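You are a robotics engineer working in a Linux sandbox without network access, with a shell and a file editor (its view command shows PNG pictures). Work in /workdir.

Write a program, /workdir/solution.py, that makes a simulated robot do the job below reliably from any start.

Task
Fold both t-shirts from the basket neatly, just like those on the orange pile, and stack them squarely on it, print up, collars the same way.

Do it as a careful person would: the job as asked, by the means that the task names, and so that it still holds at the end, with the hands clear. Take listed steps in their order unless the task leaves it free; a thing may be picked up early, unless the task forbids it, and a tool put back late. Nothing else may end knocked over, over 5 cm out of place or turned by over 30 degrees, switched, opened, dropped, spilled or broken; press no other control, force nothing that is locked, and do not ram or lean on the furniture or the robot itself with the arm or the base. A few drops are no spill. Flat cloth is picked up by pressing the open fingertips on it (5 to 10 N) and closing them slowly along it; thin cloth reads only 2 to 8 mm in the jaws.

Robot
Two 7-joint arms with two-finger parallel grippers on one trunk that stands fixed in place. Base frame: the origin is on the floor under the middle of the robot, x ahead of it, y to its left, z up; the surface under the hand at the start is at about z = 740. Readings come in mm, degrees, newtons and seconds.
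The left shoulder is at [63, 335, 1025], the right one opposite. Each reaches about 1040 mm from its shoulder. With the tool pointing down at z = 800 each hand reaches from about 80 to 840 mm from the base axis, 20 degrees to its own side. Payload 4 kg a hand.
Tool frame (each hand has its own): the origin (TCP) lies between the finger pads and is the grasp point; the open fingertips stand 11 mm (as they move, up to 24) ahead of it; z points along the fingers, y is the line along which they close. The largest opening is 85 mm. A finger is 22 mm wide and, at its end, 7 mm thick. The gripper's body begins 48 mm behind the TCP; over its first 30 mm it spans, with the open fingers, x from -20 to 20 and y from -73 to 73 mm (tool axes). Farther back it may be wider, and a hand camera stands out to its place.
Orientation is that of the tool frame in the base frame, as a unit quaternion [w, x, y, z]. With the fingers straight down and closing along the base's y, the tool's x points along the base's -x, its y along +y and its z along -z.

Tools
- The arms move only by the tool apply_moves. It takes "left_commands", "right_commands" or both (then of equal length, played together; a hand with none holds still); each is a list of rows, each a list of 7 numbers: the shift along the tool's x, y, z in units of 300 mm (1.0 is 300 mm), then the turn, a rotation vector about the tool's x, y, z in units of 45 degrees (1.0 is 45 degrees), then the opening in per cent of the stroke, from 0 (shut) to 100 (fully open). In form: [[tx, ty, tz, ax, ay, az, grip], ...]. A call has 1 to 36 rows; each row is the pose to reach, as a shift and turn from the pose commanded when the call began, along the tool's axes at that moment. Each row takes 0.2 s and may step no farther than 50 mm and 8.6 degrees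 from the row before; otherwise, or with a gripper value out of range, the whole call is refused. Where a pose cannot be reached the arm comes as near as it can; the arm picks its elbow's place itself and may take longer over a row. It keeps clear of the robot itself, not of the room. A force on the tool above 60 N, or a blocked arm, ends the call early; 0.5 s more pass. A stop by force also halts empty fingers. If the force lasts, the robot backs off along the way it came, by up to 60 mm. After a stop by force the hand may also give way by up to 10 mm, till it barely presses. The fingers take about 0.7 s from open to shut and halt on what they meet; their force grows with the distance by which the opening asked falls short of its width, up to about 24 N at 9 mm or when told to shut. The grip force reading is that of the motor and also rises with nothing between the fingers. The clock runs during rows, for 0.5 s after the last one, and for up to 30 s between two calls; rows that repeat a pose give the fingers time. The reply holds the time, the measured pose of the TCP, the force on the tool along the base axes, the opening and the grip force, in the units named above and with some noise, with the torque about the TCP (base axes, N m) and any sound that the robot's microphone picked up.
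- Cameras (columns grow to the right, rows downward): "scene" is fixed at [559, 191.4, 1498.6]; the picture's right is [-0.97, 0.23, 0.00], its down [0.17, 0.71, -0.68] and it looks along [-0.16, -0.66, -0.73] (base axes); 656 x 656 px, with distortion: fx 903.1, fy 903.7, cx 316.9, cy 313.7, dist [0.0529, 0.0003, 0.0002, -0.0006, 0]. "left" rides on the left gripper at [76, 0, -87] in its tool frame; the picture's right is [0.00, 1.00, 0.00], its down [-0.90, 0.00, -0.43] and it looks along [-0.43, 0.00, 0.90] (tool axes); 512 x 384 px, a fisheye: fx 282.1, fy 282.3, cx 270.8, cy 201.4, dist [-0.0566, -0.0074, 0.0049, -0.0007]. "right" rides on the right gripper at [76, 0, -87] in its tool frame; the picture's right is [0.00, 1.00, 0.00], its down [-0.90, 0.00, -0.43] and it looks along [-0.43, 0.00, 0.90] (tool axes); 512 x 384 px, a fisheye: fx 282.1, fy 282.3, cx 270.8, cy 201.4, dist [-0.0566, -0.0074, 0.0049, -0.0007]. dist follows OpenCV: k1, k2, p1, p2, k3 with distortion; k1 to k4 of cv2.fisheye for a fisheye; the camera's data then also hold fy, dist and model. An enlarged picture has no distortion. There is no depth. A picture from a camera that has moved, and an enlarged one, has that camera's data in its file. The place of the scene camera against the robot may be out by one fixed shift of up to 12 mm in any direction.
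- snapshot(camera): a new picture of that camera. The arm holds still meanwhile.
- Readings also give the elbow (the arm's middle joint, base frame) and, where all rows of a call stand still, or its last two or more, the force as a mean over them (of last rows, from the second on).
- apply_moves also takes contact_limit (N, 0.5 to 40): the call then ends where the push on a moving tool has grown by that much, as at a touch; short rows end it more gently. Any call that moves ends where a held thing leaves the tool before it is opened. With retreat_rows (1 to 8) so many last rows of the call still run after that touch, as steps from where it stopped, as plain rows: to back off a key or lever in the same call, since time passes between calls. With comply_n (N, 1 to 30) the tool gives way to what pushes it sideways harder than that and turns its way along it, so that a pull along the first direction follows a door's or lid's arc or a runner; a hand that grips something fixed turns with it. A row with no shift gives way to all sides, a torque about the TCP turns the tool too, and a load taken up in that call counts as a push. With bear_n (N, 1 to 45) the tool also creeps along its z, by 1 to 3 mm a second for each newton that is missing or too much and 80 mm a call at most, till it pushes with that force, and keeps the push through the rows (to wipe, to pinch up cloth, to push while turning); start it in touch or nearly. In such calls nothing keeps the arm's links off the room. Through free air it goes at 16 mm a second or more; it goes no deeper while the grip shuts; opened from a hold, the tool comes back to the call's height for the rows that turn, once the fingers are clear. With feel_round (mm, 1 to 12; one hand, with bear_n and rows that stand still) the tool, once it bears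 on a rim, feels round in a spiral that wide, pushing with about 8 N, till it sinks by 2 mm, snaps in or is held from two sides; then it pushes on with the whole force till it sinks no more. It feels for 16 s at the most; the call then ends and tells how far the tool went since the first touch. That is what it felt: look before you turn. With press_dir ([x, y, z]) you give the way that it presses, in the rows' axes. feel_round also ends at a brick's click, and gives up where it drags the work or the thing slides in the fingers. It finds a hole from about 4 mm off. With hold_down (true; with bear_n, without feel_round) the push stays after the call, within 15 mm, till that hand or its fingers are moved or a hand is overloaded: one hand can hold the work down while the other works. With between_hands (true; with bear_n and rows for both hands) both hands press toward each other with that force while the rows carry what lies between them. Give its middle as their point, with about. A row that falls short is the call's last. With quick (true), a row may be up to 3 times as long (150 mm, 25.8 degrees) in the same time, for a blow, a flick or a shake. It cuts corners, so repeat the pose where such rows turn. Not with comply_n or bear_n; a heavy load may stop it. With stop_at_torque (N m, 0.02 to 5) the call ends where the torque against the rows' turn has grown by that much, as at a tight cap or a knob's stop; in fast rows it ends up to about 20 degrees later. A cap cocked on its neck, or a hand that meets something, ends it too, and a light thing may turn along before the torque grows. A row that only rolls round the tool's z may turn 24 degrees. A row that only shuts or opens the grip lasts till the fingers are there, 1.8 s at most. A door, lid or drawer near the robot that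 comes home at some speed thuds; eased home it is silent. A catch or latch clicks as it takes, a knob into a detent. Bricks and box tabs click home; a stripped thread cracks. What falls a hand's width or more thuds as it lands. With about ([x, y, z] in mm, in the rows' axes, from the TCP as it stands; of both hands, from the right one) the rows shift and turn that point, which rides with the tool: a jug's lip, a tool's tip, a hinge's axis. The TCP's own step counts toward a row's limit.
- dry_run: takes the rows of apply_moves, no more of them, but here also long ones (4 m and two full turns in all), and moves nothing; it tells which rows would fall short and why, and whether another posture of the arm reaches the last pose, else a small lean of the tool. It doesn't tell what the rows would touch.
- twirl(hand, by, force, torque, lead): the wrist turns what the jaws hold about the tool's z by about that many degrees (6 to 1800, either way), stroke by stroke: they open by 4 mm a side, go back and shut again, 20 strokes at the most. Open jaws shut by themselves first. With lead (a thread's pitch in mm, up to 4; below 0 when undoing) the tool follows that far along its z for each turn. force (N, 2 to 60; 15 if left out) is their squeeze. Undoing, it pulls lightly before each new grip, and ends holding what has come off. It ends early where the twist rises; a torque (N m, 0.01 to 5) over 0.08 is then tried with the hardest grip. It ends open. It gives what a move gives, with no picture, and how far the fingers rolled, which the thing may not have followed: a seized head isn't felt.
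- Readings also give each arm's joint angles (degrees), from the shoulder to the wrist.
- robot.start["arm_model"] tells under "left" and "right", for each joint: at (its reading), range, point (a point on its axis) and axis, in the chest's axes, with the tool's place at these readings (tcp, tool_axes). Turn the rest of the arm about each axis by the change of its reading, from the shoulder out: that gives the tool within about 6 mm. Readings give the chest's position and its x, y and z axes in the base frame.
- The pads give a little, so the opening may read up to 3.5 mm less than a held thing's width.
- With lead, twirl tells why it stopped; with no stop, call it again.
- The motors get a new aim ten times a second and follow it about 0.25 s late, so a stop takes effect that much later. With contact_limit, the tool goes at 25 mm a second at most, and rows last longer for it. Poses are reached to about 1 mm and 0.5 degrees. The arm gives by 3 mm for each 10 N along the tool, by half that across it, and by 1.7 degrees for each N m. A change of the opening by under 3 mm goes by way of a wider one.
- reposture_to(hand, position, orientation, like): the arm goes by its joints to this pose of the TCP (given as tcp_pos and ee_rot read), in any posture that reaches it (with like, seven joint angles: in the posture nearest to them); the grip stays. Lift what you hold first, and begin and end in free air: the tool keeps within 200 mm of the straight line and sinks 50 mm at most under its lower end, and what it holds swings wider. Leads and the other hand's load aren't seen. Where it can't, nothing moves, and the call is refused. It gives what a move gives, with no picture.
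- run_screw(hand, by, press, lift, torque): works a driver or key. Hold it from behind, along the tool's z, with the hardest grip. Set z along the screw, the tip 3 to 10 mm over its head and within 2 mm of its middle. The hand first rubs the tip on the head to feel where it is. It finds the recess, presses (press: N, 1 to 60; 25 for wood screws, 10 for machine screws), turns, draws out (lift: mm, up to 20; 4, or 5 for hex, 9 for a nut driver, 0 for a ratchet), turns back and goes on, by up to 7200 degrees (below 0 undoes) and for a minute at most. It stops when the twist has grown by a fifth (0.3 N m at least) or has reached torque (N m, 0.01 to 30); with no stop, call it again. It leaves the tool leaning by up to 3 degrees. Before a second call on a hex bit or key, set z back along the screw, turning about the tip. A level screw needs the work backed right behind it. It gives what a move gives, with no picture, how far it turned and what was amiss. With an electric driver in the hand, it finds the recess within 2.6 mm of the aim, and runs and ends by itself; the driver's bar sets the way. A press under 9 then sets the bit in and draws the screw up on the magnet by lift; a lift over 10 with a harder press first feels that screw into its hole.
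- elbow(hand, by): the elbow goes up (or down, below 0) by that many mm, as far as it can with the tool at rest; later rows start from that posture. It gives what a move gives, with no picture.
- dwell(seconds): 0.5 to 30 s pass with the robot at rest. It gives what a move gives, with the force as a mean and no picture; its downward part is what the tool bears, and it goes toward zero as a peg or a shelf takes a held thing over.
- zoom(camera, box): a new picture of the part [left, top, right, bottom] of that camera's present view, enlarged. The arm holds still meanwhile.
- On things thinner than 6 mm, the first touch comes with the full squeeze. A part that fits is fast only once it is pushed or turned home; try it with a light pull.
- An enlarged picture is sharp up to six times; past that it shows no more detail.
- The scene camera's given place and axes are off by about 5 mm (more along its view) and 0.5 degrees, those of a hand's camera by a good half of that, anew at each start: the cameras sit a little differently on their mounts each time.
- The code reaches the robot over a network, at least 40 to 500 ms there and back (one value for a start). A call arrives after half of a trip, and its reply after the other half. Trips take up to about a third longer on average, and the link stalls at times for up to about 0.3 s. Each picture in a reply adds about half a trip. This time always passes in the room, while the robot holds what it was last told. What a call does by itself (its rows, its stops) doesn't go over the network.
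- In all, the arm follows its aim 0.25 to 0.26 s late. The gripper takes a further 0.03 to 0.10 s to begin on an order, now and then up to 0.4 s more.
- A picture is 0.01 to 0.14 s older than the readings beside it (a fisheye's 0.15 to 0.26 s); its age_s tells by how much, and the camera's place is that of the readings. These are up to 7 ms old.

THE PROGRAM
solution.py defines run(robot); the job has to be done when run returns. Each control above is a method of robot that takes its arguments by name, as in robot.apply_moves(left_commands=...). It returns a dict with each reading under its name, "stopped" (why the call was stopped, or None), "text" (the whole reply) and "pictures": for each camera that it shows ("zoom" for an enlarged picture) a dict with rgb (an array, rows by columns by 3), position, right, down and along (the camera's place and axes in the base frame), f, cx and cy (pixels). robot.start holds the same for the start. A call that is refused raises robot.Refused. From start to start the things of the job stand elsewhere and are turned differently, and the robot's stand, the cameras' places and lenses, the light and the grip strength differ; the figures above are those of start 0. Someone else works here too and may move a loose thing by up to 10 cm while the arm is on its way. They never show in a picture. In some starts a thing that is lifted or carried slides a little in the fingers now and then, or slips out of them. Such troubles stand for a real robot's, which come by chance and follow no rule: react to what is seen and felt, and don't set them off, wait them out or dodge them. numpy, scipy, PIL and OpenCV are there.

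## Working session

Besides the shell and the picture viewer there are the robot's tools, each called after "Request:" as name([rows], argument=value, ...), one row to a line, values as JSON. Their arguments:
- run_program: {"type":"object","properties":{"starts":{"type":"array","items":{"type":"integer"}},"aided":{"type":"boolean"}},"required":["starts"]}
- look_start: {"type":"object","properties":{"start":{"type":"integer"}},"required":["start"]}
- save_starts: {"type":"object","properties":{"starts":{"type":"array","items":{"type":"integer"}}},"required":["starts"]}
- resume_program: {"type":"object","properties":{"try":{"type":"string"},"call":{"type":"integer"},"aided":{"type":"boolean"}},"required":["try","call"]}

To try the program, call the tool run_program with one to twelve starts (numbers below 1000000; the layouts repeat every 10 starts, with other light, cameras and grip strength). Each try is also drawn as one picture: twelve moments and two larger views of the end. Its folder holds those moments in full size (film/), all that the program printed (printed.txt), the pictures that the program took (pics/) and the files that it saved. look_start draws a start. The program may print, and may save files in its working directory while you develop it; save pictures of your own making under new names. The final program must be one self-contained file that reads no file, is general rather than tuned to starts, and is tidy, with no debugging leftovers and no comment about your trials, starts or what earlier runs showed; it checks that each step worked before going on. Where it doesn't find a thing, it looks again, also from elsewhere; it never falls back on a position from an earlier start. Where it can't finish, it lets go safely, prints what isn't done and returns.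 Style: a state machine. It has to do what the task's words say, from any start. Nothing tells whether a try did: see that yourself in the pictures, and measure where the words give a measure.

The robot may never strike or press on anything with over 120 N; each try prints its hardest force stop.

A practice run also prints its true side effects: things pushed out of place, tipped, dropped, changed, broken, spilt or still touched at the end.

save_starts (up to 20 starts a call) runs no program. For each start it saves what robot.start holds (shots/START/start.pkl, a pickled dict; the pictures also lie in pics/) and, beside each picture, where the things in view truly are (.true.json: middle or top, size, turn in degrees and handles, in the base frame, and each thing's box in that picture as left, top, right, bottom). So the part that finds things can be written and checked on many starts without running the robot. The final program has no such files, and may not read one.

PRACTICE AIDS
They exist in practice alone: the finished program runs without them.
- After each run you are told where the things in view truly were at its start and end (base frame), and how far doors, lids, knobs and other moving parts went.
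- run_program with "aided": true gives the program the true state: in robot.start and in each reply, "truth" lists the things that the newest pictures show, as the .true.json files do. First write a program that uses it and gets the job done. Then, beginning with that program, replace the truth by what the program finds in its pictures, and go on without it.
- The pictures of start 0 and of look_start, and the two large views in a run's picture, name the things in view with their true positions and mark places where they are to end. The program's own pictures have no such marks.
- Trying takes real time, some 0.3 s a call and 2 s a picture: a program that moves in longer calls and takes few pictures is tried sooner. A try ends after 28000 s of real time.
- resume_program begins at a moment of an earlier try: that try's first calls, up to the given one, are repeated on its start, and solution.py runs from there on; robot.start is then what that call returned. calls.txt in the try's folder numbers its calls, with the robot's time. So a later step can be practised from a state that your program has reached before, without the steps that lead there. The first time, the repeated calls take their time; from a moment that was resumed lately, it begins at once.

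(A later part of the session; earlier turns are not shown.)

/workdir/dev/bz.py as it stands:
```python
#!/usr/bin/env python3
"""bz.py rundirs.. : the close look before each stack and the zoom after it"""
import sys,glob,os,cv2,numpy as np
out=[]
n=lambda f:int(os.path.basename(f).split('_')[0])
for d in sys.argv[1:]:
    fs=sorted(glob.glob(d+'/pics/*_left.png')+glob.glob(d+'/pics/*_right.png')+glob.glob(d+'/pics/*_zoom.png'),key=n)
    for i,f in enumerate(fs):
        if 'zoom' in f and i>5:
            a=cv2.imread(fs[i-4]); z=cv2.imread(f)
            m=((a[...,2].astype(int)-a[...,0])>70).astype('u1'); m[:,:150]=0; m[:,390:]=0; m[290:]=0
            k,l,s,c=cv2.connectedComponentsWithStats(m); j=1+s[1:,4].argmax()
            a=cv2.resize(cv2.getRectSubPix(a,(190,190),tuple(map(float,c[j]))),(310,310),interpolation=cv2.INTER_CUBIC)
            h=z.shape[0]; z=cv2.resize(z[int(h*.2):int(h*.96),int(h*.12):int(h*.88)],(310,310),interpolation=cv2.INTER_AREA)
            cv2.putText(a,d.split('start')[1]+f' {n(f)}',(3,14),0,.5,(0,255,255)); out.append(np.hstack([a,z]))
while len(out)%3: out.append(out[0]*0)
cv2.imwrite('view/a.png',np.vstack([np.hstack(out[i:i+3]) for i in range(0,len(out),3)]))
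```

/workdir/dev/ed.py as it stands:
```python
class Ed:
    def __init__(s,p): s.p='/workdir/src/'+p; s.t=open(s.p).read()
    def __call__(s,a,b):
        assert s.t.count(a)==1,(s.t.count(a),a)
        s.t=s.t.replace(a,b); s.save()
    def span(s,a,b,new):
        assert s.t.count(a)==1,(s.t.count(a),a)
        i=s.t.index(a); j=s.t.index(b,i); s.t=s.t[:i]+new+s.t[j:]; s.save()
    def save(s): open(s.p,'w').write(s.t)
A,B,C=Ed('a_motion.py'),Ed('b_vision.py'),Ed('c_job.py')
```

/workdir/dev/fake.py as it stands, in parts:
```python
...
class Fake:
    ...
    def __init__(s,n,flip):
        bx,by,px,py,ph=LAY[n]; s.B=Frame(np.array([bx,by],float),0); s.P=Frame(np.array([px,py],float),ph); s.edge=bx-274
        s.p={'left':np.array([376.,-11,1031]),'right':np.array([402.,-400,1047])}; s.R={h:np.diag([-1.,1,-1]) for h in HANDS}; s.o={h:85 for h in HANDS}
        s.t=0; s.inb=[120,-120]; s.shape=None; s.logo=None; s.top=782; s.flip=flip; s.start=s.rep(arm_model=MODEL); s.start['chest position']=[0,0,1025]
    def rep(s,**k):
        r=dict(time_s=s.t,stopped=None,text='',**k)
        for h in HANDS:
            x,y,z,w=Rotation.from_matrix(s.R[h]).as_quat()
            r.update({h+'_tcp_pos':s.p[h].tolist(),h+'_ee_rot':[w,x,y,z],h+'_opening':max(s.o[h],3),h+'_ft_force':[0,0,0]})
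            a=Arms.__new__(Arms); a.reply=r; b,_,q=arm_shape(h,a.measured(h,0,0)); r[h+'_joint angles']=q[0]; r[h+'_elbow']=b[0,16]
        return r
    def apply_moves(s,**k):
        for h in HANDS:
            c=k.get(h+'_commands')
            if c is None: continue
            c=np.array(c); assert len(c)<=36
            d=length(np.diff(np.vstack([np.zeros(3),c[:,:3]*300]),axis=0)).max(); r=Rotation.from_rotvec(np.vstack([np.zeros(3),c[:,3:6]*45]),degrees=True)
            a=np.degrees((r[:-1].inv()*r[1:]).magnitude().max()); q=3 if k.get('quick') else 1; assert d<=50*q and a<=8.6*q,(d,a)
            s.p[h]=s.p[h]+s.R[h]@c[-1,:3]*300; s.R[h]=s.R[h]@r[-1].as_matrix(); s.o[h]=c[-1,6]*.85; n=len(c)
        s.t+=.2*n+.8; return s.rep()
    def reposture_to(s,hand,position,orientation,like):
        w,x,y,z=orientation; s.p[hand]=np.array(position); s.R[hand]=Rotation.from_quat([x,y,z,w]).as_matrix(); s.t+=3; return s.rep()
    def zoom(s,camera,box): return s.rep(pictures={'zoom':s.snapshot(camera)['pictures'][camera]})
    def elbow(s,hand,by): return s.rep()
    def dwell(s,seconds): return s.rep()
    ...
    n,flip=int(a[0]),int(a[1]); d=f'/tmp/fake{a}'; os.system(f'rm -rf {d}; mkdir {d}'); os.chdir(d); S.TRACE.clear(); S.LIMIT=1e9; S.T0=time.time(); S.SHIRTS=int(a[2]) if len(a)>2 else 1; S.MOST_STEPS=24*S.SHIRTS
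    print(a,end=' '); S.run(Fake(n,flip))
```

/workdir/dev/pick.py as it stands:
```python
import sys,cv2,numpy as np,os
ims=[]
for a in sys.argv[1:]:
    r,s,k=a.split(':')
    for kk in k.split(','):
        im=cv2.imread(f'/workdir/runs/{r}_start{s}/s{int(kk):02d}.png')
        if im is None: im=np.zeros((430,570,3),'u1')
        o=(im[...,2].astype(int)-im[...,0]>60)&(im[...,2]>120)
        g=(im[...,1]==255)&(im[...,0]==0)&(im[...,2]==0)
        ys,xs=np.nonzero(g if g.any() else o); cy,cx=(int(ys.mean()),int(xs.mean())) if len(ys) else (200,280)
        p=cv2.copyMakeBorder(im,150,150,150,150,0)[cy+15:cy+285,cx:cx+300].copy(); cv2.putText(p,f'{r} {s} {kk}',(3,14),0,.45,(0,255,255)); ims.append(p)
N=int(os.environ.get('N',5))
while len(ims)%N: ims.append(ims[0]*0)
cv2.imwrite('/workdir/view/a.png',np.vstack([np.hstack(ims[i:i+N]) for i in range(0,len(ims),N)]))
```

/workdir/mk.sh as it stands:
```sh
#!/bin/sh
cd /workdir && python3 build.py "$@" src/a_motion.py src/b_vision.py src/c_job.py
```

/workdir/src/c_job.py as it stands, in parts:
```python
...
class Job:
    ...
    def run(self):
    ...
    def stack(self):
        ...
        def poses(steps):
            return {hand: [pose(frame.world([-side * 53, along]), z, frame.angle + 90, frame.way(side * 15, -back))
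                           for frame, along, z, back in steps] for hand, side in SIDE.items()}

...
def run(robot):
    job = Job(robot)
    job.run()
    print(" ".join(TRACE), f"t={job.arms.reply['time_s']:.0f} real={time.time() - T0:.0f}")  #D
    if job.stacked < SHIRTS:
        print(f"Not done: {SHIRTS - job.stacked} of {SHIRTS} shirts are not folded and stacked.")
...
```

View /workdir/view/a.png

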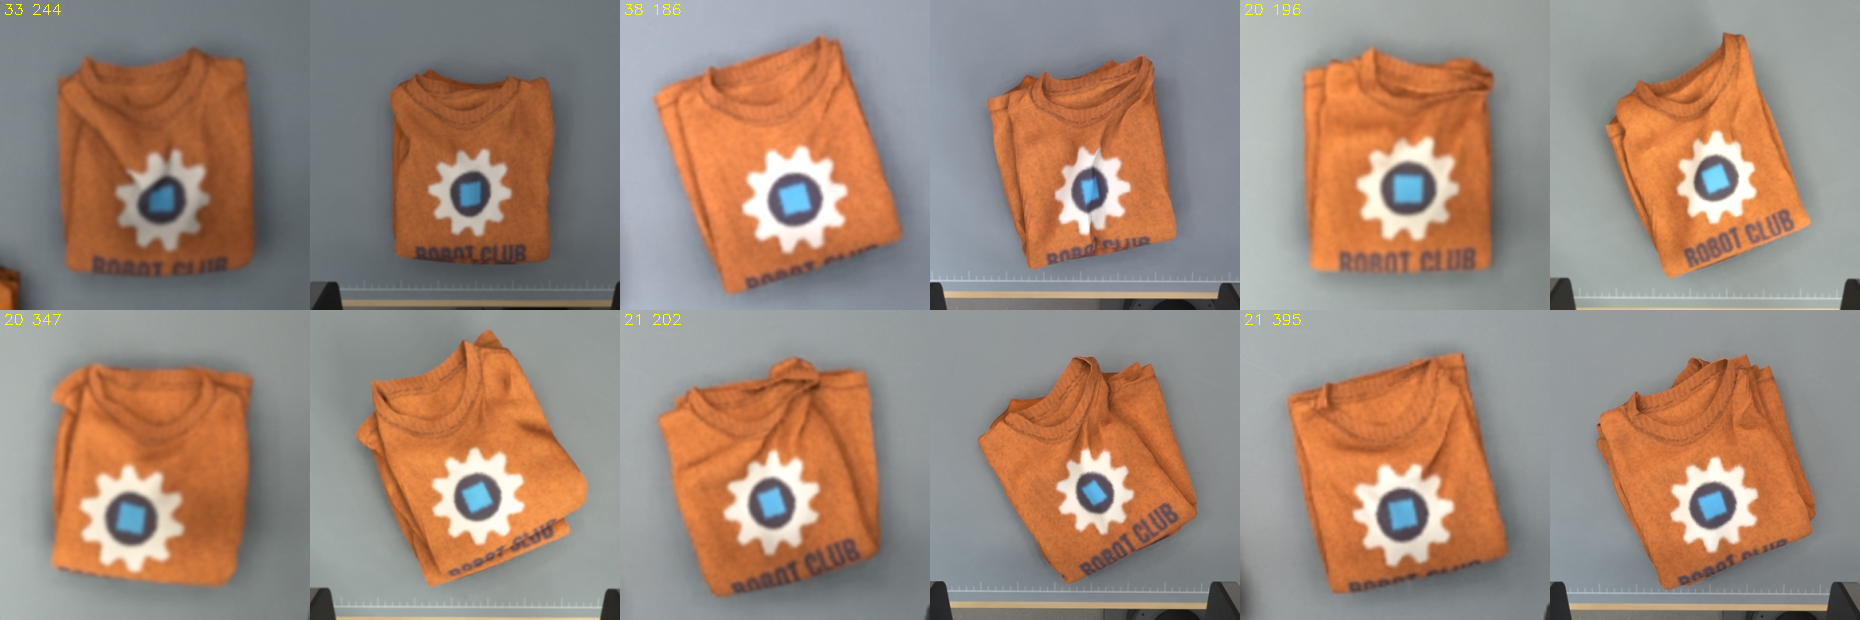

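```bash
cd /workdir; for r in 021_start3{2,3,4,5,6,8} 020_start2{0,1,7,9}; do echo $r $(grep "^== .*fold_\(first\|second\|in\)" runs/$r/log.txt | awk '{print $2 $3}' | sed 's/fold_//;s/_side//'); done
```

```text
021_start32 30first
021_start33 14first 16second 18in_half
021_start34 8first 10second 25first 27second
021_start35 8first 10second 21first 23second
021_start36 15first 17second 31first
021_start38 8first 10second 12in_half 27first 29second
020_start20 10first 12second 14in_half 25first 27second 29in_half
020_start21 10first 12second 14in_half 29first 31second 33in_half
020_start27 8first 10second 12in_half 31first 33second 35in_half
020_start29 10first 12second 14in_half 27first 29second 31in_half
```

```bash
cd /workdir; N=6 python3 dev/pick.py 021:33:13,15,17 021:38:7,9,11 021:36:14,16,18 021:34:7,9,11 020:20:9,11,13,24,26,28 020:21:9,11,13 020:29:26,28,30
```

```text
(no output)
```

View /workdir/view/a.png

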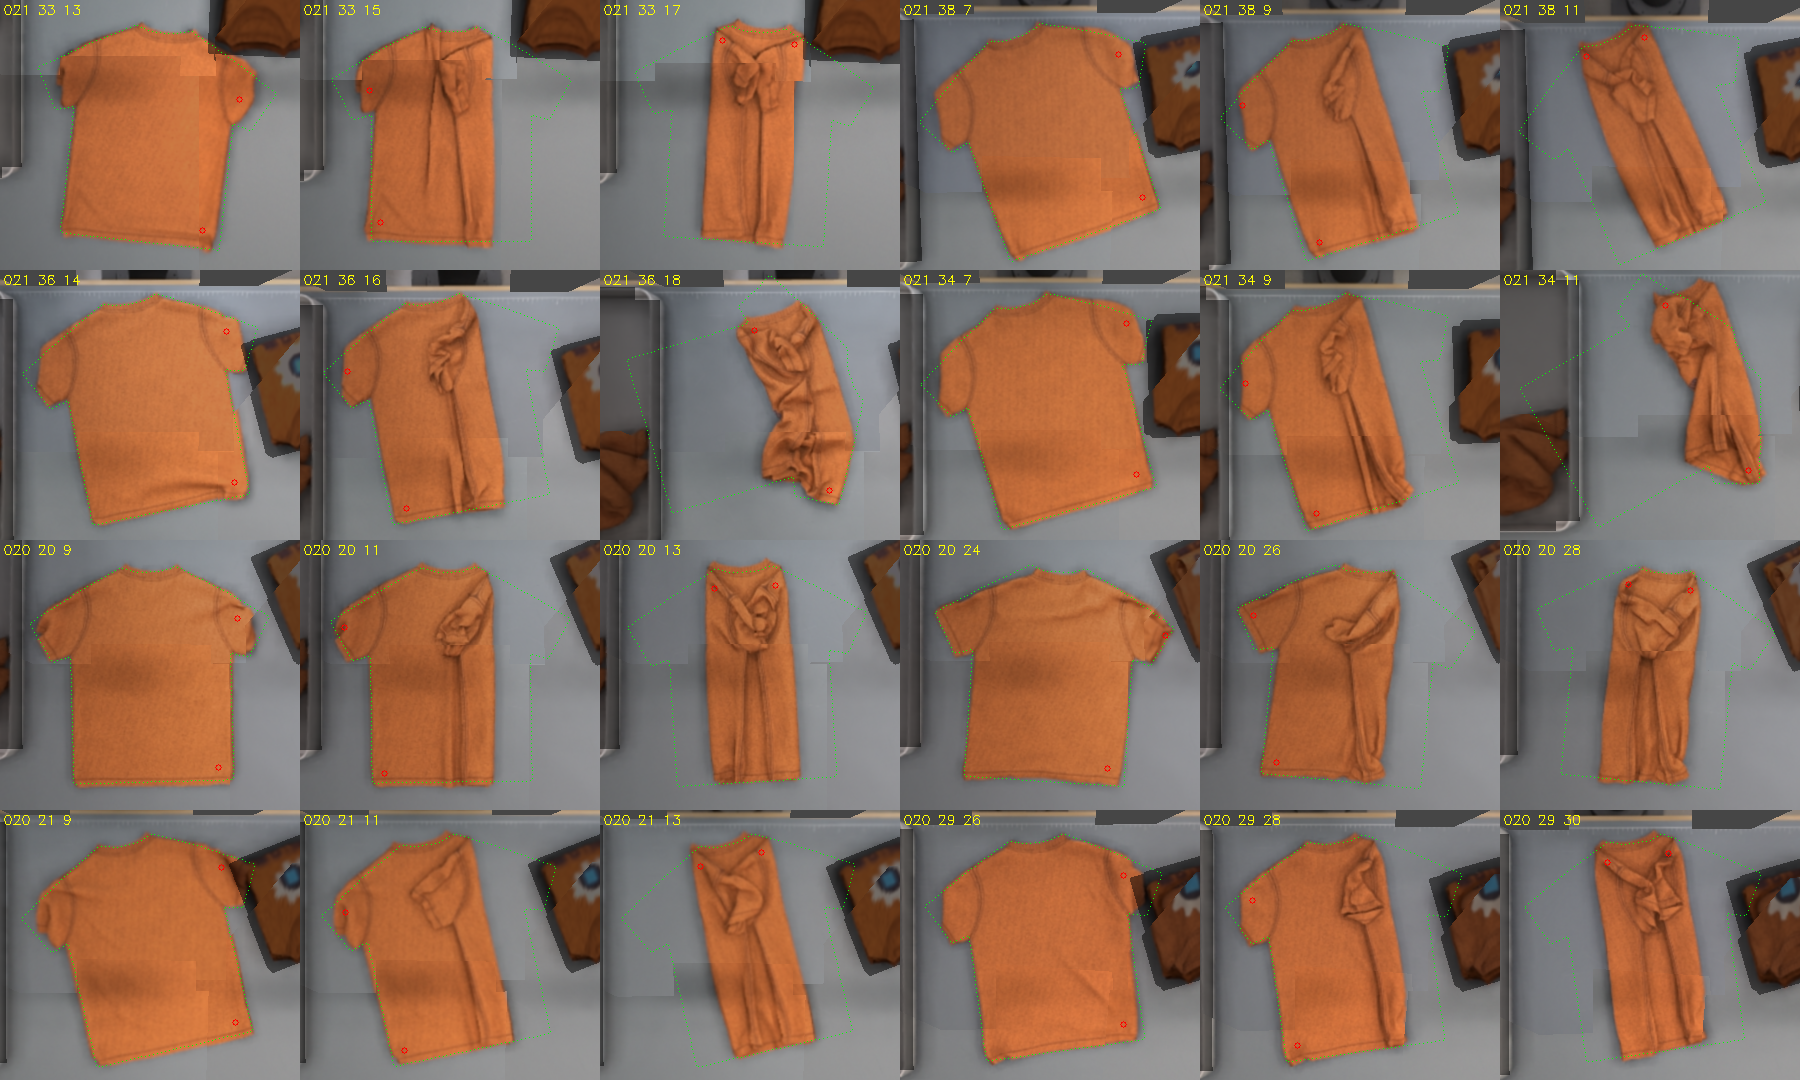

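```bash
cd /workdir; PYTHONPATH=dev python3 - <<'EOF'
from ed import *
C("[-side * 53, along]","[-side * 55, along]")
t=open('/workdir/dev/fake.py').read()
t=t.replace("s.t=0; s.inb=","s.q={}; s.gap=999; s.ups=0; s.t=0; s.inb=")
t=t.replace("r[h+'_joint angles']=q[0]; r[h+'_elbow']=b[0,16]","s.q.setdefault(h,q[0]); r[h+'_elbow']=s.ik(h,s.p[h],s.R[h]).tolist(); r[h+'_joint angles']=s.q[h].tolist()")
t=t.replace("    def apply_moves(s,**k):","""    def ik(s,h,p,R):
        m=MODEL[h]; turns=np.radians(s.q[h]-m['at'])
        for _ in range(3):
            P=np.vstack([m['point'],m['tcp']])+[0,0,1025]; A=np.vstack([m['axis'],m['tool_axes']])
            for j,a in enumerate(turns):
                T=Rotation.from_rotvec(a*A[j]).as_matrix().T; P[j:],A[j:]=P[j]+(P[j:]-P[j])@T,A[j:]@T
            turns+=np.linalg.pinv(np.c_[np.cross(A[:7],P[7]-P[:7]),A[:7]].T)@np.r_[p-P[7],Rotation.from_matrix(R@A[7:]).as_rotvec()]
        s.q[h]=np.degrees(turns)+m['at']; s.gap=min(s.gap,P[3][1]-s.B.origin[1]+165); return P[3]
    def apply_moves(s,**k):""")
t=t.replace("            s.p[h]=s.p[h]+s.R[h]@c[-1,:3]*300;","            for i in range(len(c)): s.ik(h,s.p[h]+s.R[h]@c[i,:3]*300,s.R[h]@r[i+1].as_matrix())\n            s.p[h]=s.p[h]+s.R[h]@c[-1,:3]*300;")
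t=t.replace("s.t+=3; return s.rep()","s.t+=3; s.q.pop(hand); return s.rep()")
t=t.replace("    def elbow(s,hand,by): return s.rep()","    def elbow(s,hand,by): s.q.pop(hand); s.ups+=1; return s.rep()")
t=t.replace("S.run(Fake(n,flip))","f=Fake(n,flip); S.run(f); print('   wall gap',round(f.gap),'ups',f.ups)")
open('/workdir/dev/fake.py','w').write(t)
EOF
./mk.sh; export OMP_NUM_THREADS=1; (python3 dev/fake.py 012 112 212 312 412 > /tmp/f1 2>&1 &  python3 dev/fake.py 512 612 712 812 912 > /tmp/f2 2>&1; wait); cat /tmp/f1 /tmp/f2 | cut -c1-250; grep -h "elbow up" /tmp/fake?12/log.txt | cut -c1-120
```

```text
012 survey fetch spreadH^ first second in_half stack check_pile fetch stretch spreadS^ first second in_half stack check_pile finish t=549 real=52
   wall gap 176 ups 0
112 survey fetch spreadH^ first second in_half stack check_pile fetch stretch spreadS^ first second in_half stack check_pile finish t=552 real=56
   wall gap 156 ups 6
212 survey fetch spreadH^ first second in_half stack check_pile fetch stretch spreadS^ first second in_half stack check_pile finish t=545 real=64
   wall gap 125 ups 6
312 survey fetch stretch spreadS^ first second in_half stack check_pile fetch stretch spreadS^ first second in_half stack check_pile finish t=583 real=64
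   wall gap 159 ups 0
412 survey fetch spreadH^ first second in_half stack check_pile fetch stretch spreadS^ first second in_half stack check_pile finish t=551 real=48
   wall gap 142 ups 2
512 survey fetch stretch spreadS^ first second in_half stack check_pile fetch stretch spreadS^ first second in_half stack check_pile finish t=600 real=64
   wall gap 155 ups 4
612 survey fetch spreadH^ first second in_half stack check_pile fetch stretch spreadS^ first second in_half stack check_pile finish t=546 real=51
   wall gap 160 ups 0
712 survey fetch spreadH^ first second in_half stack check_pile fetch stretch spreadS^ first second in_half stack check_pile finish t=544 real=51
   wall gap 135 ups 0
812 survey fetch spreadH^ first second in_half stack check_pile fetch stretch spreadS^ first second in_half stack check_pile finish t=552 real=55
   wall gap 158 ups 2
912 survey fetch spreadH^ first second in_half stack check_pile fetch stretch spreadS^ first second in_half stack check_pile finish t=538 real=56
   wall gap 126 ups 2
  elbow up right [94.51, -23.14, 1311.00] [226.16, -169.04, 1376.51] [ 222.1 -164.6 1376.6] 0.0 [0. 0. 0.] [45.40, 33.33
  elbow up right [161.44, -25.78, 1297.56] [271.53, -162.51, 1347.93] [ 267.5 -157.2 1348. ] 0.0 [-0.  0.  0.] [39.50, 3
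  elbow up right [200.62, -166.49, 1386.36] [233.31, -216.82, 1391.38] [ 229.9 -211.7 1391.6] 0.0 [0. 0. 0.] [34.61, 29.
  elbow up right [373.53, -325.92, 1305.66] [362.18, -286.51, 1314.61] [ 361.  -280.5 1315.1] 0.0 [ 0. -0.  0.] [9.18, 4
  elbow up right [304.78, -433.10, 1351.43] [289.97, -317.14, 1377.17] [ 289.7 -310.8 1377.3] 0.0 [ 0. -0.  0.] [4.52, 3
  elbow up right [161.89, -25.11, 1296.65] [272.23, -163.09, 1347.76] [ 268.2 -157.7 1347.8] 0.0 [ 0. -0.  0.] [39.31, 3
  elbow up right [102.83, -22.11, 1308.76] [232.84, -161.45, 1369.66] [ 228.7 -156.9 1369.7] 0.0 [ 0.  0. -0.] [45.54, 3
  elbow up left [256.92, 301.06, 1395.78] [237.71, 259.50, 1399.88] [ 235.6  254.  1400. ] 0.0 [0. 0. 0.] [23.25, 27.01,
  elbow up right [196.12, -143.92, 1377.06] [238.96, -209.57, 1386.31] [ 235.6 -204.5 1386.5] 0.0 [0. 0. 0.] [35.34, 30.
  elbow up right [393.48, -292.38, 1278.91] [374.28, -246.75, 1292.16] [ 372.5 -240.9 1292.7] 0.0 [0. 0. 0.] [15.77, 50.
  elbow up right [324.51, -338.69, 1352.18] [302.33, -269.18, 1363.61] [ 300.9 -263.4 1363.8] 0.0 [ 0.  0. -0.] [15.30, 
  elbow up left [256.92, 301.06, 1395.78] [237.71, 259.50, 1399.88] [ 235.6  254.  1400. ] 0.0 [0. 0. 0.] [23.25, 27.01,
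  elbow up right [34.91, -17.53, 1305.84] [192.18, -115.21, 1361.86] [ 187.2 -111.8 1361.8] 0.0 [ 0. -0.  0.] [59.59, 36
  elbow up right [203.24, -389.45, 1416.24] [175.25, -306.23, 1429.02] [ 174.  -300.4 1429.2] 0.0 [ 0. -0. -0.] [14.24, 
  elbow up right [343.53, -344.16, 1335.64] [335.91, -309.59, 1342.07] [ 335.1 -303.6 1342.6] 0.0 [ 0. -0.  0.] [5.33, 4
  elbow up right [268.96, -488.97, 1353.88] [287.70, -382.89, 1374.90] [ 289.2 -377.1 1375. ] 0.0 [ 0. -0. -0.] [-11.77,
  elbow up right [343.53, -344.16, 1335.64] [335.91, -309.59, 1342.07] [ 335.1 -303.6 1342.6] 0.0 [ 0. -0.  0.] [5.33, 4
  elbow up right [268.96, -488.97, 1353.88] [287.70, -382.89, 1374.90] [ 289.2 -377.1 1375. ] 0.0 [ 0. -0. -0.] [-11.77,
  elbow up right [96.92, -26.26, 1314.02] [226.17, -169.06, 1376.52] [ 222.1 -164.6 1376.6] 0.0 [ 0. -0.  0.] [45.40, 33
  elbow up right [199.66, -165.06, 1386.09] [233.18, -216.67, 1391.39] [ 229.8 -211.6 1391.6] 0.0 [0. 0. 0.] [34.67, 29.
  elbow up right [101.32, -20.22, 1306.91] [232.85, -161.79, 1369.83] [ 228.7 -157.3 1369.9] 0.0 [ 0. -0. -0.] [45.48, 3
  elbow up right [203.81, -155.93, 1380.12] [239.81, -211.25, 1386.45] [ 236.4 -206.1 1386.6] 0.0 [0. 0. 0.] [34.85, 30.
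```

Request:
run_program(starts=[42,43,44,45,46,48], aided=true)

```text
start 42: the program ran to its end; ended at 1174 s after 408 calls; force stops 0; side effects: none; picture: runs/022_start42/film.png
truly, at the start (base frame, mm): orange t-shirt middle [732.0, -304.0, 770.0], its own corners (two of the hem, then the upper outer ends) [[715.0, -297.0, 745.0], [750.0, -355.0, 745.0], [772.0, -391.0, 749.0], [665.0, -232.0, 745.0]], the middle of its top edge [734.0, -419.0, 745.0], 24% lying open; orange t-shirt middle [493.0, -315.0, 766.0], its own corners (two of the hem, then the upper outer ends) [[545.0, -308.0, 749.0], [526.0, -316.0, 746.0], [455.0, -258.0, 745.0], [579.0, -392.0, 745.0]], the middle of its top edge [446.0, -360.0, 746.0], 23% lying open; shirt basket middle [618.0, -322.0, 765.0], turned -89.0 degrees
truly, at the end (base frame, mm): orange t-shirt middle [653.0, 81.0, 746.0], its own corners (two of the hem, then the upper outer ends) [[697.0, 251.0, 749.0], [829.0, -7.0, 752.0], [629.0, -169.0, 744.0], [471.0, 227.0, 754.0]], the middle of its top edge [473.0, 21.0, 742.0], 80% lying open; orange t-shirt middle [516.0, 337.0, 796.0], its own corners (two of the hem, then the upper outer ends) [[597.0, 415.0, 800.0], [629.0, 362.0, 793.0], [484.0, 319.0, 787.0], [474.0, 345.0, 789.0]], the middle of its top edge [606.0, 385.0, 799.0], 25% lying open; folded orange t-shirt middle [520.0, 342.0, 771.0], turned -69.0 degrees; folded orange t-shirt middle [528.0, 350.0, 750.0], turned -71.0 degrees
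survey fetch spreadS^ spreadH first second in_half !a hand has no cloth recover in_half !there is no room for an elbow recover !there is no room for an elbow recover spreadH stretch spreadS spreadH first second in_half stack check_pile fetch stretch (spreadS) turn_asideS spreadH^ spreadS t=1174 real=4245
Not done: 1 of 2 shirts are not folded and stacked.

start 43: the program ran to its end; ended at 774 s after 308 calls; force stops 0; side effects: none; picture: runs/022_start43/film.png
truly, at the start (base frame, mm): orange t-shirt middle [633.0, -411.0, 770.0], its own corners (two of the hem, then the upper outer ends) [[616.0, -403.0, 745.0], [650.0, -461.0, 745.0], [672.0, -498.0, 749.0], [568.0, -337.0, 745.0]], the middle of its top edge [634.0, -526.0, 745.0], 24% lying open; orange t-shirt middle [394.0, -418.0, 766.0], its own corners (two of the hem, then the upper outer ends) [[446.0, -411.0, 749.0], [427.0, -419.0, 746.0], [357.0, -360.0, 745.0], [479.0, -496.0, 745.0]], the middle of its top edge [346.0, -462.0, 746.0], 22% lying open; shirt basket middle [519.0, -426.0, 765.0], turned -90.0 degrees; folded orange t-shirt middle [423.0, 188.0, 771.0], turned -93.0 degrees; folded orange t-shirt middle [433.0, 189.0, 750.0], turned -95.0 degrees
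truly, at the end (base frame, mm): orange t-shirt middle [409.0, 165.0, 822.0], its own corners (two of the hem, then the upper outer ends) [[344.0, 75.0, 742.0], [476.0, 161.0, 812.0], [397.0, 158.0, 827.0], [406.0, 218.0, 810.0]], the middle of its top edge [512.0, 193.0, 800.0], 24% lying open; orange t-shirt middle [418.0, 195.0, 794.0], its own corners (two of the hem, then the upper outer ends) [[517.0, 220.0, 792.0], [504.0, 155.0, 787.0], [407.0, 162.0, 791.0], [408.0, 285.0, 787.0]], the middle of its top edge [524.0, 187.0, 788.0], 25% lying open; shirt basket middle [519.0, -426.0, 765.0], turned -90.0 degrees; folded orange t-shirt middle [423.0, 188.0, 771.0], turned -93.0 degrees; folded orange t-shirt middle [433.0, 189.0, 750.0], turned -95.0 degrees
survey fetch spreadS^ spreadH first second in_half stack check_pile fetch stretch spreadS spreadH first second in_half stack check_pile finish t=774 real=2933

start 44: the program ran to its end; ended at 1091 s after 419 calls; force stops 0; side effects: none; picture: runs/022_start44/film.png
truly, at the start (base frame, mm): orange t-shirt middle [676.0, -356.0, 770.0], its own corners (two of the hem, then the upper outer ends) [[658.0, -349.0, 745.0], [693.0, -407.0, 745.0], [715.0, -443.0, 749.0], [609.0, -284.0, 745.0]], the middle of its top edge [677.0, -471.0, 745.0], 24% lying open; orange t-shirt middle [437.0, -366.0, 766.0], its own corners (two of the hem, then the upper outer ends) [[489.0, -359.0, 749.0], [470.0, -367.0, 746.0], [399.0, -309.0, 745.0], [522.0, -444.0, 745.0]], the middle of its top edge [389.0, -410.0, 746.0], 23% lying open; folded orange t-shirt middle [490.0, 315.0, 771.0], turned -88.0 degrees; shirt basket middle [561.0, -373.0, 765.0], turned -90.0 degrees; folded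 orange t-shirt middle [500.0, 320.0, 750.0], turned -90.0 degrees
truly, at the end (base frame, mm): orange t-shirt middle [478.0, 314.0, 825.0], its own corners (two of the hem, then the upper outer ends) [[576.0, 359.0, 818.0], [588.0, 287.0, 810.0], [432.0, 348.0, 832.0], [473.0, 293.0, 822.0]], the middle of its top edge [577.0, 306.0, 811.0], 24% lying open; orange t-shirt middle [472.0, 342.0, 800.0], its own corners (two of the hem, then the upper outer ends) [[576.0, 339.0, 794.0], [464.0, 386.0, 784.0], [450.0, 349.0, 802.0], [448.0, 357.0, 801.0]], the middle of its top edge [574.0, 325.0, 790.0], 22% lying open; folded orange t-shirt middle [490.0, 315.0, 771.0], turned -88.0 degrees; folded orange t-shirt middle [500.0, 320.0, 750.0], turned -90.0 degrees; shirt basket middle [561.0, -373.0, 765.0], turned -90.0 degrees
survey fetch spreadS^ stretch draw_out stretch spreadH^ spreadS spreadH first second in_half stack check_pile fetch spreadS !there is no room for an elbow recover spreadH spreadS !there is no room for an elbow recover first second in_half stack check_pile finish t=1090 real=4199

start 45: the program ran to its end; ended at 952 s after 374 calls; force stops 0; side effects: none; picture: runs/022_start45/film.png
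truly, at the start (base frame, mm): orange t-shirt middle [571.0, -463.0, 770.0], its own corners (two of the hem, then the upper outer ends) [[553.0, -455.0, 745.0], [587.0, -514.0, 745.0], [609.0, -550.0, 749.0], [505.0, -390.0, 745.0]], the middle of its top edge [571.0, -578.0, 745.0], 24% lying open; orange t-shirt middle [332.0, -470.0, 766.0], its own corners (two of the hem, then the upper outer ends) [[383.0, -464.0, 749.0], [364.0, -472.0, 746.0], [294.0, -413.0, 745.0], [416.0, -549.0, 745.0]], the middle of its top edge [284.0, -515.0, 746.0], 23% lying open; shirt basket middle [456.0, -479.0, 765.0], turned -90.0 degrees; folded orange t-shirt middle [407.0, 216.0, 771.0], turned -70.0 degrees; folded orange t-shirt middle [416.0, 225.0, 750.0], turned -72.0 degrees
truly, at the end (base frame, mm): orange t-shirt middle [416.0, 207.0, 820.0], its own corners (two of the hem, then the upper outer ends) [[491.0, 273.0, 817.0], [514.0, 238.0, 807.0], [414.0, 156.0, 809.0], [391.0, 228.0, 820.0]], the middle of its top edge [506.0, 245.0, 816.0], 24% lying open; orange t-shirt middle [402.0, 222.0, 794.0], its own corners (two of the hem, then the upper outer ends) [[483.0, 283.0, 785.0], [506.0, 224.0, 791.0], [363.0, 216.0, 786.0], [405.0, 178.0, 794.0]], the middle of its top edge [502.0, 232.0, 790.0], 24% lying open; shirt basket middle [456.0, -479.0, 765.0], turned -90.0 degrees; folded orange t-shirt middle [407.0, 216.0, 771.0], turned -70.0 degrees; folded orange t-shirt middle [416.0, 225.0, 750.0], turned -72.0 degrees
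survey fetch spreadS^ stretch spreadS^ !there is no room for an elbow recover !there is no room for an elbow recover spreadH first second in_half stack check_pile fetch stretch spreadS spreadH first second in_half stack check_pile finish t=952 real=3633

start 46: the program ran to its end; ended at 1031 s after 422 calls; force stops 0; side effects: none; picture: runs/022_start46/film.png
truly, at the start (base frame, mm): orange t-shirt middle [631.0, -411.0, 770.0], its own corners (two of the hem, then the upper outer ends) [[614.0, -403.0, 745.0], [648.0, -461.0, 745.0], [669.0, -498.0, 749.0], [566.0, -337.0, 745.0]], the middle of its top edge [631.0, -526.0, 745.0], 24% lying open; orange t-shirt middle [392.0, -416.0, 766.0], its own corners (two of the hem, then the upper outer ends) [[444.0, -410.0, 749.0], [425.0, -419.0, 746.0], [355.0, -359.0, 745.0], [476.0, -496.0, 745.0]], the middle of its top edge [344.0, -461.0, 746.0], 23% lying open; shirt basket middle [517.0, -426.0, 765.0], turned -90.0 degrees; folded orange t-shirt middle [457.0, 284.0, 771.0], turned -75.0 degrees; folded orange t-shirt middle [467.0, 296.0, 750.0], turned -77.0 degrees
truly, at the end (base frame, mm): orange t-shirt middle [449.0, 286.0, 821.0], its own corners (two of the hem, then the upper outer ends) [[543.0, 351.0, 817.0], [569.0, 281.0, 821.0], [422.0, 251.0, 825.0], [398.0, 330.0, 812.0]], the middle of its top edge [542.0, 304.0, 819.0], 24% lying open; orange t-shirt middle [451.0, 294.0, 794.0], its own corners (two of the hem, then the upper outer ends) [[533.0, 342.0, 794.0], [566.0, 269.0, 795.0], [452.0, 324.0, 787.0], [468.0, 271.0, 804.0]], the middle of its top edge [555.0, 287.0, 799.0], 26% lying open; folded orange t-shirt middle [457.0, 284.0, 771.0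], turned -75.0 degrees; shirt basket middle [517.0, -426.0, 765.0], turned -90.0 degrees; folded orange t-shirt middle [467.0, 296.0, 750.0], turned -77.0 degrees
survey fetch spreadS^ stretch draw_out stretch spreadH (spreadS^) turn_asideS^ spreadH^ spreadS first second in_half stack check_pile fetch stretch spreadS spreadH first second in_half stack check_pile finish t=1030 real=4079

start 48: the program ran to its end; ended at 1083 s after 416 calls; force stops 0; side effects: none; picture: runs/022_start48/film.png
truly, at the start (base frame, mm): orange t-shirt middle [726.0, -406.0, 770.0], its own corners (two of the hem, then the upper outer ends) [[708.0, -399.0, 745.0], [743.0, -457.0, 745.0], [765.0, -493.0, 749.0], [659.0, -334.0, 745.0]], the middle of its top edge [728.0, -521.0, 745.0], 24% lying open; orange t-shirt middle [487.0, -417.0, 766.0], its own corners (two of the hem, then the upper outer ends) [[539.0, -410.0, 749.0], [520.0, -418.0, 746.0], [449.0, -360.0, 745.0], [573.0, -494.0, 745.0]], the middle of its top edge [440.0, -462.0, 746.0], 22% lying open; shirt basket middle [612.0, -424.0, 765.0], turned -89.0 degrees
truly, at the end (base frame, mm): orange t-shirt middle [542.0, -26.0, 757.0], its own corners (two of the hem, then the upper outer ends) [[642.0, 32.0, 753.0], [660.0, -57.0, 758.0], [486.0, -36.0, 745.0], [511.0, -13.0, 748.0]], the middle of its top edge [642.0, -11.0, 754.0], 25% lying open; orange t-shirt middle [505.0, 270.0, 797.0], its own corners (two of the hem, then the upper outer ends) [[595.0, 319.0, 805.0], [612.0, 233.0, 803.0], [456.0, 247.0, 786.0], [482.0, 288.0, 790.0]], the middle of its top edge [599.0, 252.0, 818.0], 26% lying open; folded orange t-shirt middle [517.0, 270.0, 771.0], turned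 -79.0 degrees; folded orange t-shirt middle [527.0, 282.0, 750.0], turned -82.0 degrees
survey fetch spreadS^ stretch draw_out stretch spreadS spreadH first second in_half stack check_pile fetch stretch spreadS spreadH spreadS spreadH first second in_half stack t=1083 real=4223
Not done: 1 of 2 shirts are not folded and stacked.
```

```bash
cd /workdir; for s in 42 44 45; do f=runs/022_start$s/log.txt; for n in $(grep -n "SETBACK" $f | cut -d: -f1); do echo "--- $s $n"; sed -n "$((n-3)),$((n-1))p" $f | sed 's/err \[[^]]*\]//g; s/  */ /g' | cut -c1-260; done; done; echo; grep -h "elbow up" runs/022*/log.txt | sed 's/  */ /g' | cut -c1-200 | wc -l
```

```text
--- 42 128
 345.2: 3 rows 1.5s/15 | l [410.4 26.9 748.2 295. 14.5 -31. ] o 39.0 F [-0.2 0.5 8.2] E [ 290. 162. 1335.] d1 | r [447.4 -93.6 742.6 295.1 -5.1 12.5] o 38.4 F [-1.8 0.2 3.5] E [ 329. -240. 1335.] d-2
 346.6: 2 rows 1.4s/11 | l [410.3 26.9 748.2 295. 14.5 -31. ] o 39.0 F [-0.9 1.8 8. ] E [ 290. 162. 1335.] d1 | r [447.1 -93.6 742.6 295.1 -5.1 12.5] o 38.4 F [0.6 0.3 4.5] E [ 329. -240. 1335.] d-2
 349.9: 9 rows 3.3s/30 | l [425.8 35.4 754.6 294.9 14.1 -31.2] o 2.4 F [-0.3 0.4 0.4] E [ 296. 184. 1339.] d3 | r [463.8 -85.5 749.6 294.7 -5.7 12.6] o 0.0 F [-0.4 -0.3 0.4] E [ 334. -232. 1331.] d1
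--- 42 154
 elbow up left [308.6, 365.5, 1362.9] [287.9, 348.3, 1378.6] [ 178.4 237.1 1418.2] 1.80 [ 0.3 -1.3 1.2] [-2.9, 33.7, -57.6, 122.4, -147.8, -22.7, 171.4]
 411.6: 2 rows 1.3s/13 | l [345.5 3. 868. 294.9 -1.3 -24.2] o 4.1 F [ 0.3 -0.2 -0.3] E [ 314. 390. 1355.] d6 | r [ 395.9 -121.2 865.6 295.2 -15.6 16.3] o 3.2 F [ 0.2 0.1 -0.4] E [ 272. -300. 1389.] d-1
 elbow up left [313.6, 389.7, 1354.6] [312.6, 392.5, 1356.4] [ 189.2 246.4 1416.9] 1.29 [ 0.2 -0. 1.3] [-11.7, 39.0, -66.1, 118.6, -145.0, -30.1, 173.4]
--- 42 168
 elbow up left [331.2, 406.5, 1340.2] [323.0, 401.9, 1344.6] [ 197.9 247.7 1414.2] 1.30 [-0.4 -0. -0.1] [-13.7, 41.5, -67.4, 117.3, -142.8, -32.1, 173.5]
 427.9: 2 rows 1.4s/1 | l [359.1 11.4 868.9 295.2 -0.9 -24.3] o 30.5 F [ 0.2 -0.5 0.1] E [ 325. 409. 1343.] d2 | r [ 411.2 -116.6 870. 294.9 -15.6 16.8] o 30.6 F [-0.2 -0.4 0.1] E [ 278. -297. 1383.] d-0
 elbow up left [325.4, 409.4, 1342.9] [318.6, 406.9, 1348.1] [ 194.8 250.3 1415.8] 1.40 [-0.1 -0.1 -0. ] [-14.4, 40.7, -68.1, 117.6, -142.6, -32.1, 172.9]
--- 44 312
 elbow up right [352.7, -230.8, 1309.4] [352.7, -230.8, 1309.4] [ 353.5 -250.4 1316.2] 1.0 [ 0.6 0.8 -1.9] [20.1, 47.0, 17.0, 35.1, -33.3, 59.6, -76.0]
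 742.1: 11 rows 3.3s/43 | l [473.7 174.2 838.4 -82.3 19.6 0.2] o 3.6 F [ 0.4 -0.2 -0.3] E [ 207. 257. 1410.] d-1 | r [ 583.7 -124.2 837.7 -57.9 26.1 23.7] o 2.9 F [-0.2 0.1 -0.7] E [ 308. -375. 1363.] d5
 elbow up right [307.5, -374.6, 1362.7] [303.5, -372.0, 1363.6] [ 282.7 -285.6 1379.5] 2.10 [0.3 0.3 0.5] [-8.5, 36.2, -27.9, 115.7, -71.1, 1.9, 2.6]
--- 44 362
 elbow up right [324.2, -306.1, 1351.8] [325.6, -306.1, 1348.3] [ 322.4 -278.6 1350.2] 1.69 [0.5 1. 0.9] [6.3, 39.5, -6.3, 135.1, 26.6, -26.1, -82.3]
 856.0: 9 rows 3.1s/13 | l [355.1 142.7 856.1 264.9 22. 6.5] o 74.2 F [-0.3 -0.3 -0.7] E [ 52. 170. 1418.] d-5 | r [ 469.4 -176.9 854. -45.1 23.8 19.3] o 74.2 F [-0.3 -0.2 -0.4] E [ 215. -390. 1411.] d1
 elbow up right [215.0, -389.9, 1411.0] [215.0, -389.9, 1411.0] [ 201. -307.6 1421.1] 2.89 [-0.1 0.8 1.6] [-18.7, 23.9, -35.5, 133.0, 33.0, -0.6, -89.1]
--- 45 96
 elbow up right [264.8, -487.9, 1359.2] [263.9, -442.3, 1373.6] [ 274.4 -355.1 1386.4] 2.30 [ 0.1 -0.5 0.1] [-27.4, 34.2, -27.9, 124.2, -47.3, 14.1, 174.6]
 239.4: 1 rows 1.1s/10 | l [367.7 57. 789.1 275. 21.6 -5.3] o 2.8 F [ 0.4 -0.3 0.6] E [ 127. 128. 1388.] d-2 | r [ 477.1 -241.4 790.1 125.1 16.6 25. ] o 2.4 F [ 0.7 0.6 -0.8] E [ 273. -491. 1350.] d-6
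 elbow up right [273.4, -490.8, 1350.3] [272.7, -484.0, 1353.9] [ 287. -364.8 1377.9] 1.0 [0.7 0.3 0.2] [-35.1, 39.4, -36.2, 127.7, -43.9, 6.9, 176.4]
--- 45 115
 elbow up right [270.9, -503.2, 1346.1] [270.9, -503.2, 1346.1] [ 288.4 -368. 1376.6] 1.0 [-0.4 0.3 0.1] [-37.6, 40.6, -39.2, 129.1, -36.4, 4.3, 170.1]
 257.7: 1 rows 0.9s/3 | l [374.5 60.2 792.7 274.9 21.5 -5.4] o 16.9 F [-0.2 0.3 -0.4] E [ 136. 131. 1390.] d-2 | r [ 469.8 -244.9 786.7 125.1 16.9 24.8] o 16.5 F [-0.3 -0.4 0. ] E [ 273. -503. 1343.] d-1
 elbow up right [272.7, -503.4, 1342.9] [272.7, -503.4, 1342.9] [ 288.6 -368.6 1376.4] 1.0 [-0.3 0.1 0.3] [-37.9, 40.7, -39.3, 129.3, -36.3, 4.2, 170.2]

53
```

```bash
cd /workdir; python3 dev/bz.py runs/022_start4*; python3 dev/tr.py runs/022_start4* | grep -v "top 8[89]" | cut -c1-200; grep -h "  top " runs/022*/log.txt
```

```text
022_start42 table open 0.25 box 168 211 z 755 top 781
022_start42 PILE  open 0.25 box 173 203 z 796 top 820 turn 3 mid [3, -6] neck [-9, 96, 799] hem [[-41, 98, 800], [20, 109, 793]] tips [[9, -42], [-19, -42]]
022_start43 table open 0.25 box 171 198 z 755 top 781
022_start43 table open 0.24 box 172 201 z 756 top 792
022_start43 PILE  open 0.24 box 151 216 z 822 top 862 turn 0 mid [24, -13] neck [-10, 89, 800] hem [[117, -73, 742], [24, 54, 812]] tips [[31, -24], [-29, -19]]
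022_start43 PILE  open 0.25 box 175 204 z 794 top 815 turn 1 mid [-7, -5] neck [-4, 101, 788] hem [[-37, 92, 792], [29, 83, 787]] tips [[27, -15], [-96, -20]]
022_start44 table open 0.28 box 161 237 z 771 top 879
022_start44 table open 0.24 box 166 209 z 756 top 789
022_start44 table open 0.26 box 172 204 z 755 top 788
022_start44 PILE  open 0.24 box 173 190 z 825 top 859 turn 0 mid [1, -12] neck [12, 87, 811] hem [[-41, 87, 818], [31, 97, 810]] tips [[-35, -57], [21, -18]]
022_start44 PILE  open 0.22 box 167 186 z 800 top 831 turn 7 mid [-28, -17] neck [-7, 84, 790] hem [[-21, 87, 794], [-72, -24, 784]] tips [[-35, -39], [-43, -41]]
022_start45 table open 0.25 box 167 205 z 755 top 785
022_start45 table open 0.29 box 161 241 z 771 top 879
022_start45 table open 0.25 box 163 203 z 755 top 784
022_start45 PILE  open 0.24 box 167 193 z 820 top 849 turn 7 mid [12, 5] neck [7, 103, 816] hem [[-25, 98, 817], [16, 108, 807]] tips [[59, -14], [-17, -11]]
022_start45 PILE  open 0.24 box 169 206 z 794 top 815 turn 3 mid [-7, -3] neck [17, 95, 790] hem [[-37, 94, 785], [26, 96, 791]] tips [[-15, -41], [35, -15]]
022_start46 table open 0.25 box 174 208 z 755 top 786
022_start46 table open 0.28 box 162 227 z 771 top 879
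022_start46 table open 0.24 box 163 201 z 755 top 786
022_start46 PILE  open 0.24 box 165 190 z 821 top 849 turn 0 mid [-4, -7] neck [3, 87, 819] hem [[-42, 100, 817], [32, 107, 821]] tips [[23, -42], [-60, -45]]
022_start46 PILE  open 0.26 box 182 199 z 794 top 811 turn 0 mid [-11, -3] neck [22, 95, 799] hem [[-36, 88, 794], [43, 101, 795]] tips [[-40, 6], [15, 7]]
022_start48 table open 0.27 box 178 209 z 755 top 782
022_start48 table open 0.25 box 159 206 z 757 top 785
022_start48 PILE  open 0.26 box 172 203 z 797 top 823 turn -4 mid [-2, -12] neck [33, 77, 818] hem [[-33, 86, 805], [54, 86, 803]] tips [[11, -64], [-24, -31]]
  top [ 1.6 -1. ] 8.37 [-89.2 -98.8] [ 93.4 114.4]
  top [3.1 5.8] 2.23 [ -92.2 -105.8] [ 86.8 107.6]
  top [4.2 0.5] 19.02 [ -86.3 -104.8] [109.  107.6]
  top [-10.1  -4.7] 18.82 [-108.8 -110.4] [ 85.9 108.2]
  top [ 5.3 -1.4] 12.75 [-102.8 -105.4] [ 92.1 110. ]
  top [1.3 5.5] 5.53 [ -95.  -102.9] [ 87.  111.5]
  top [14.   9.8] 18.98 [-89.2 -99.2] [108. 125.]
  top [3.1 3.4] 11.72 [-101.7 -100.2] [ 84.9 107.6]
  top [-0.7 -5.8] 6.45 [-96.5 -98.9] [ 83.3 107.6]
  top [  5.  -13.2] 7.12 [ -96.2 -108.4] [ 97.1 108.2]
```

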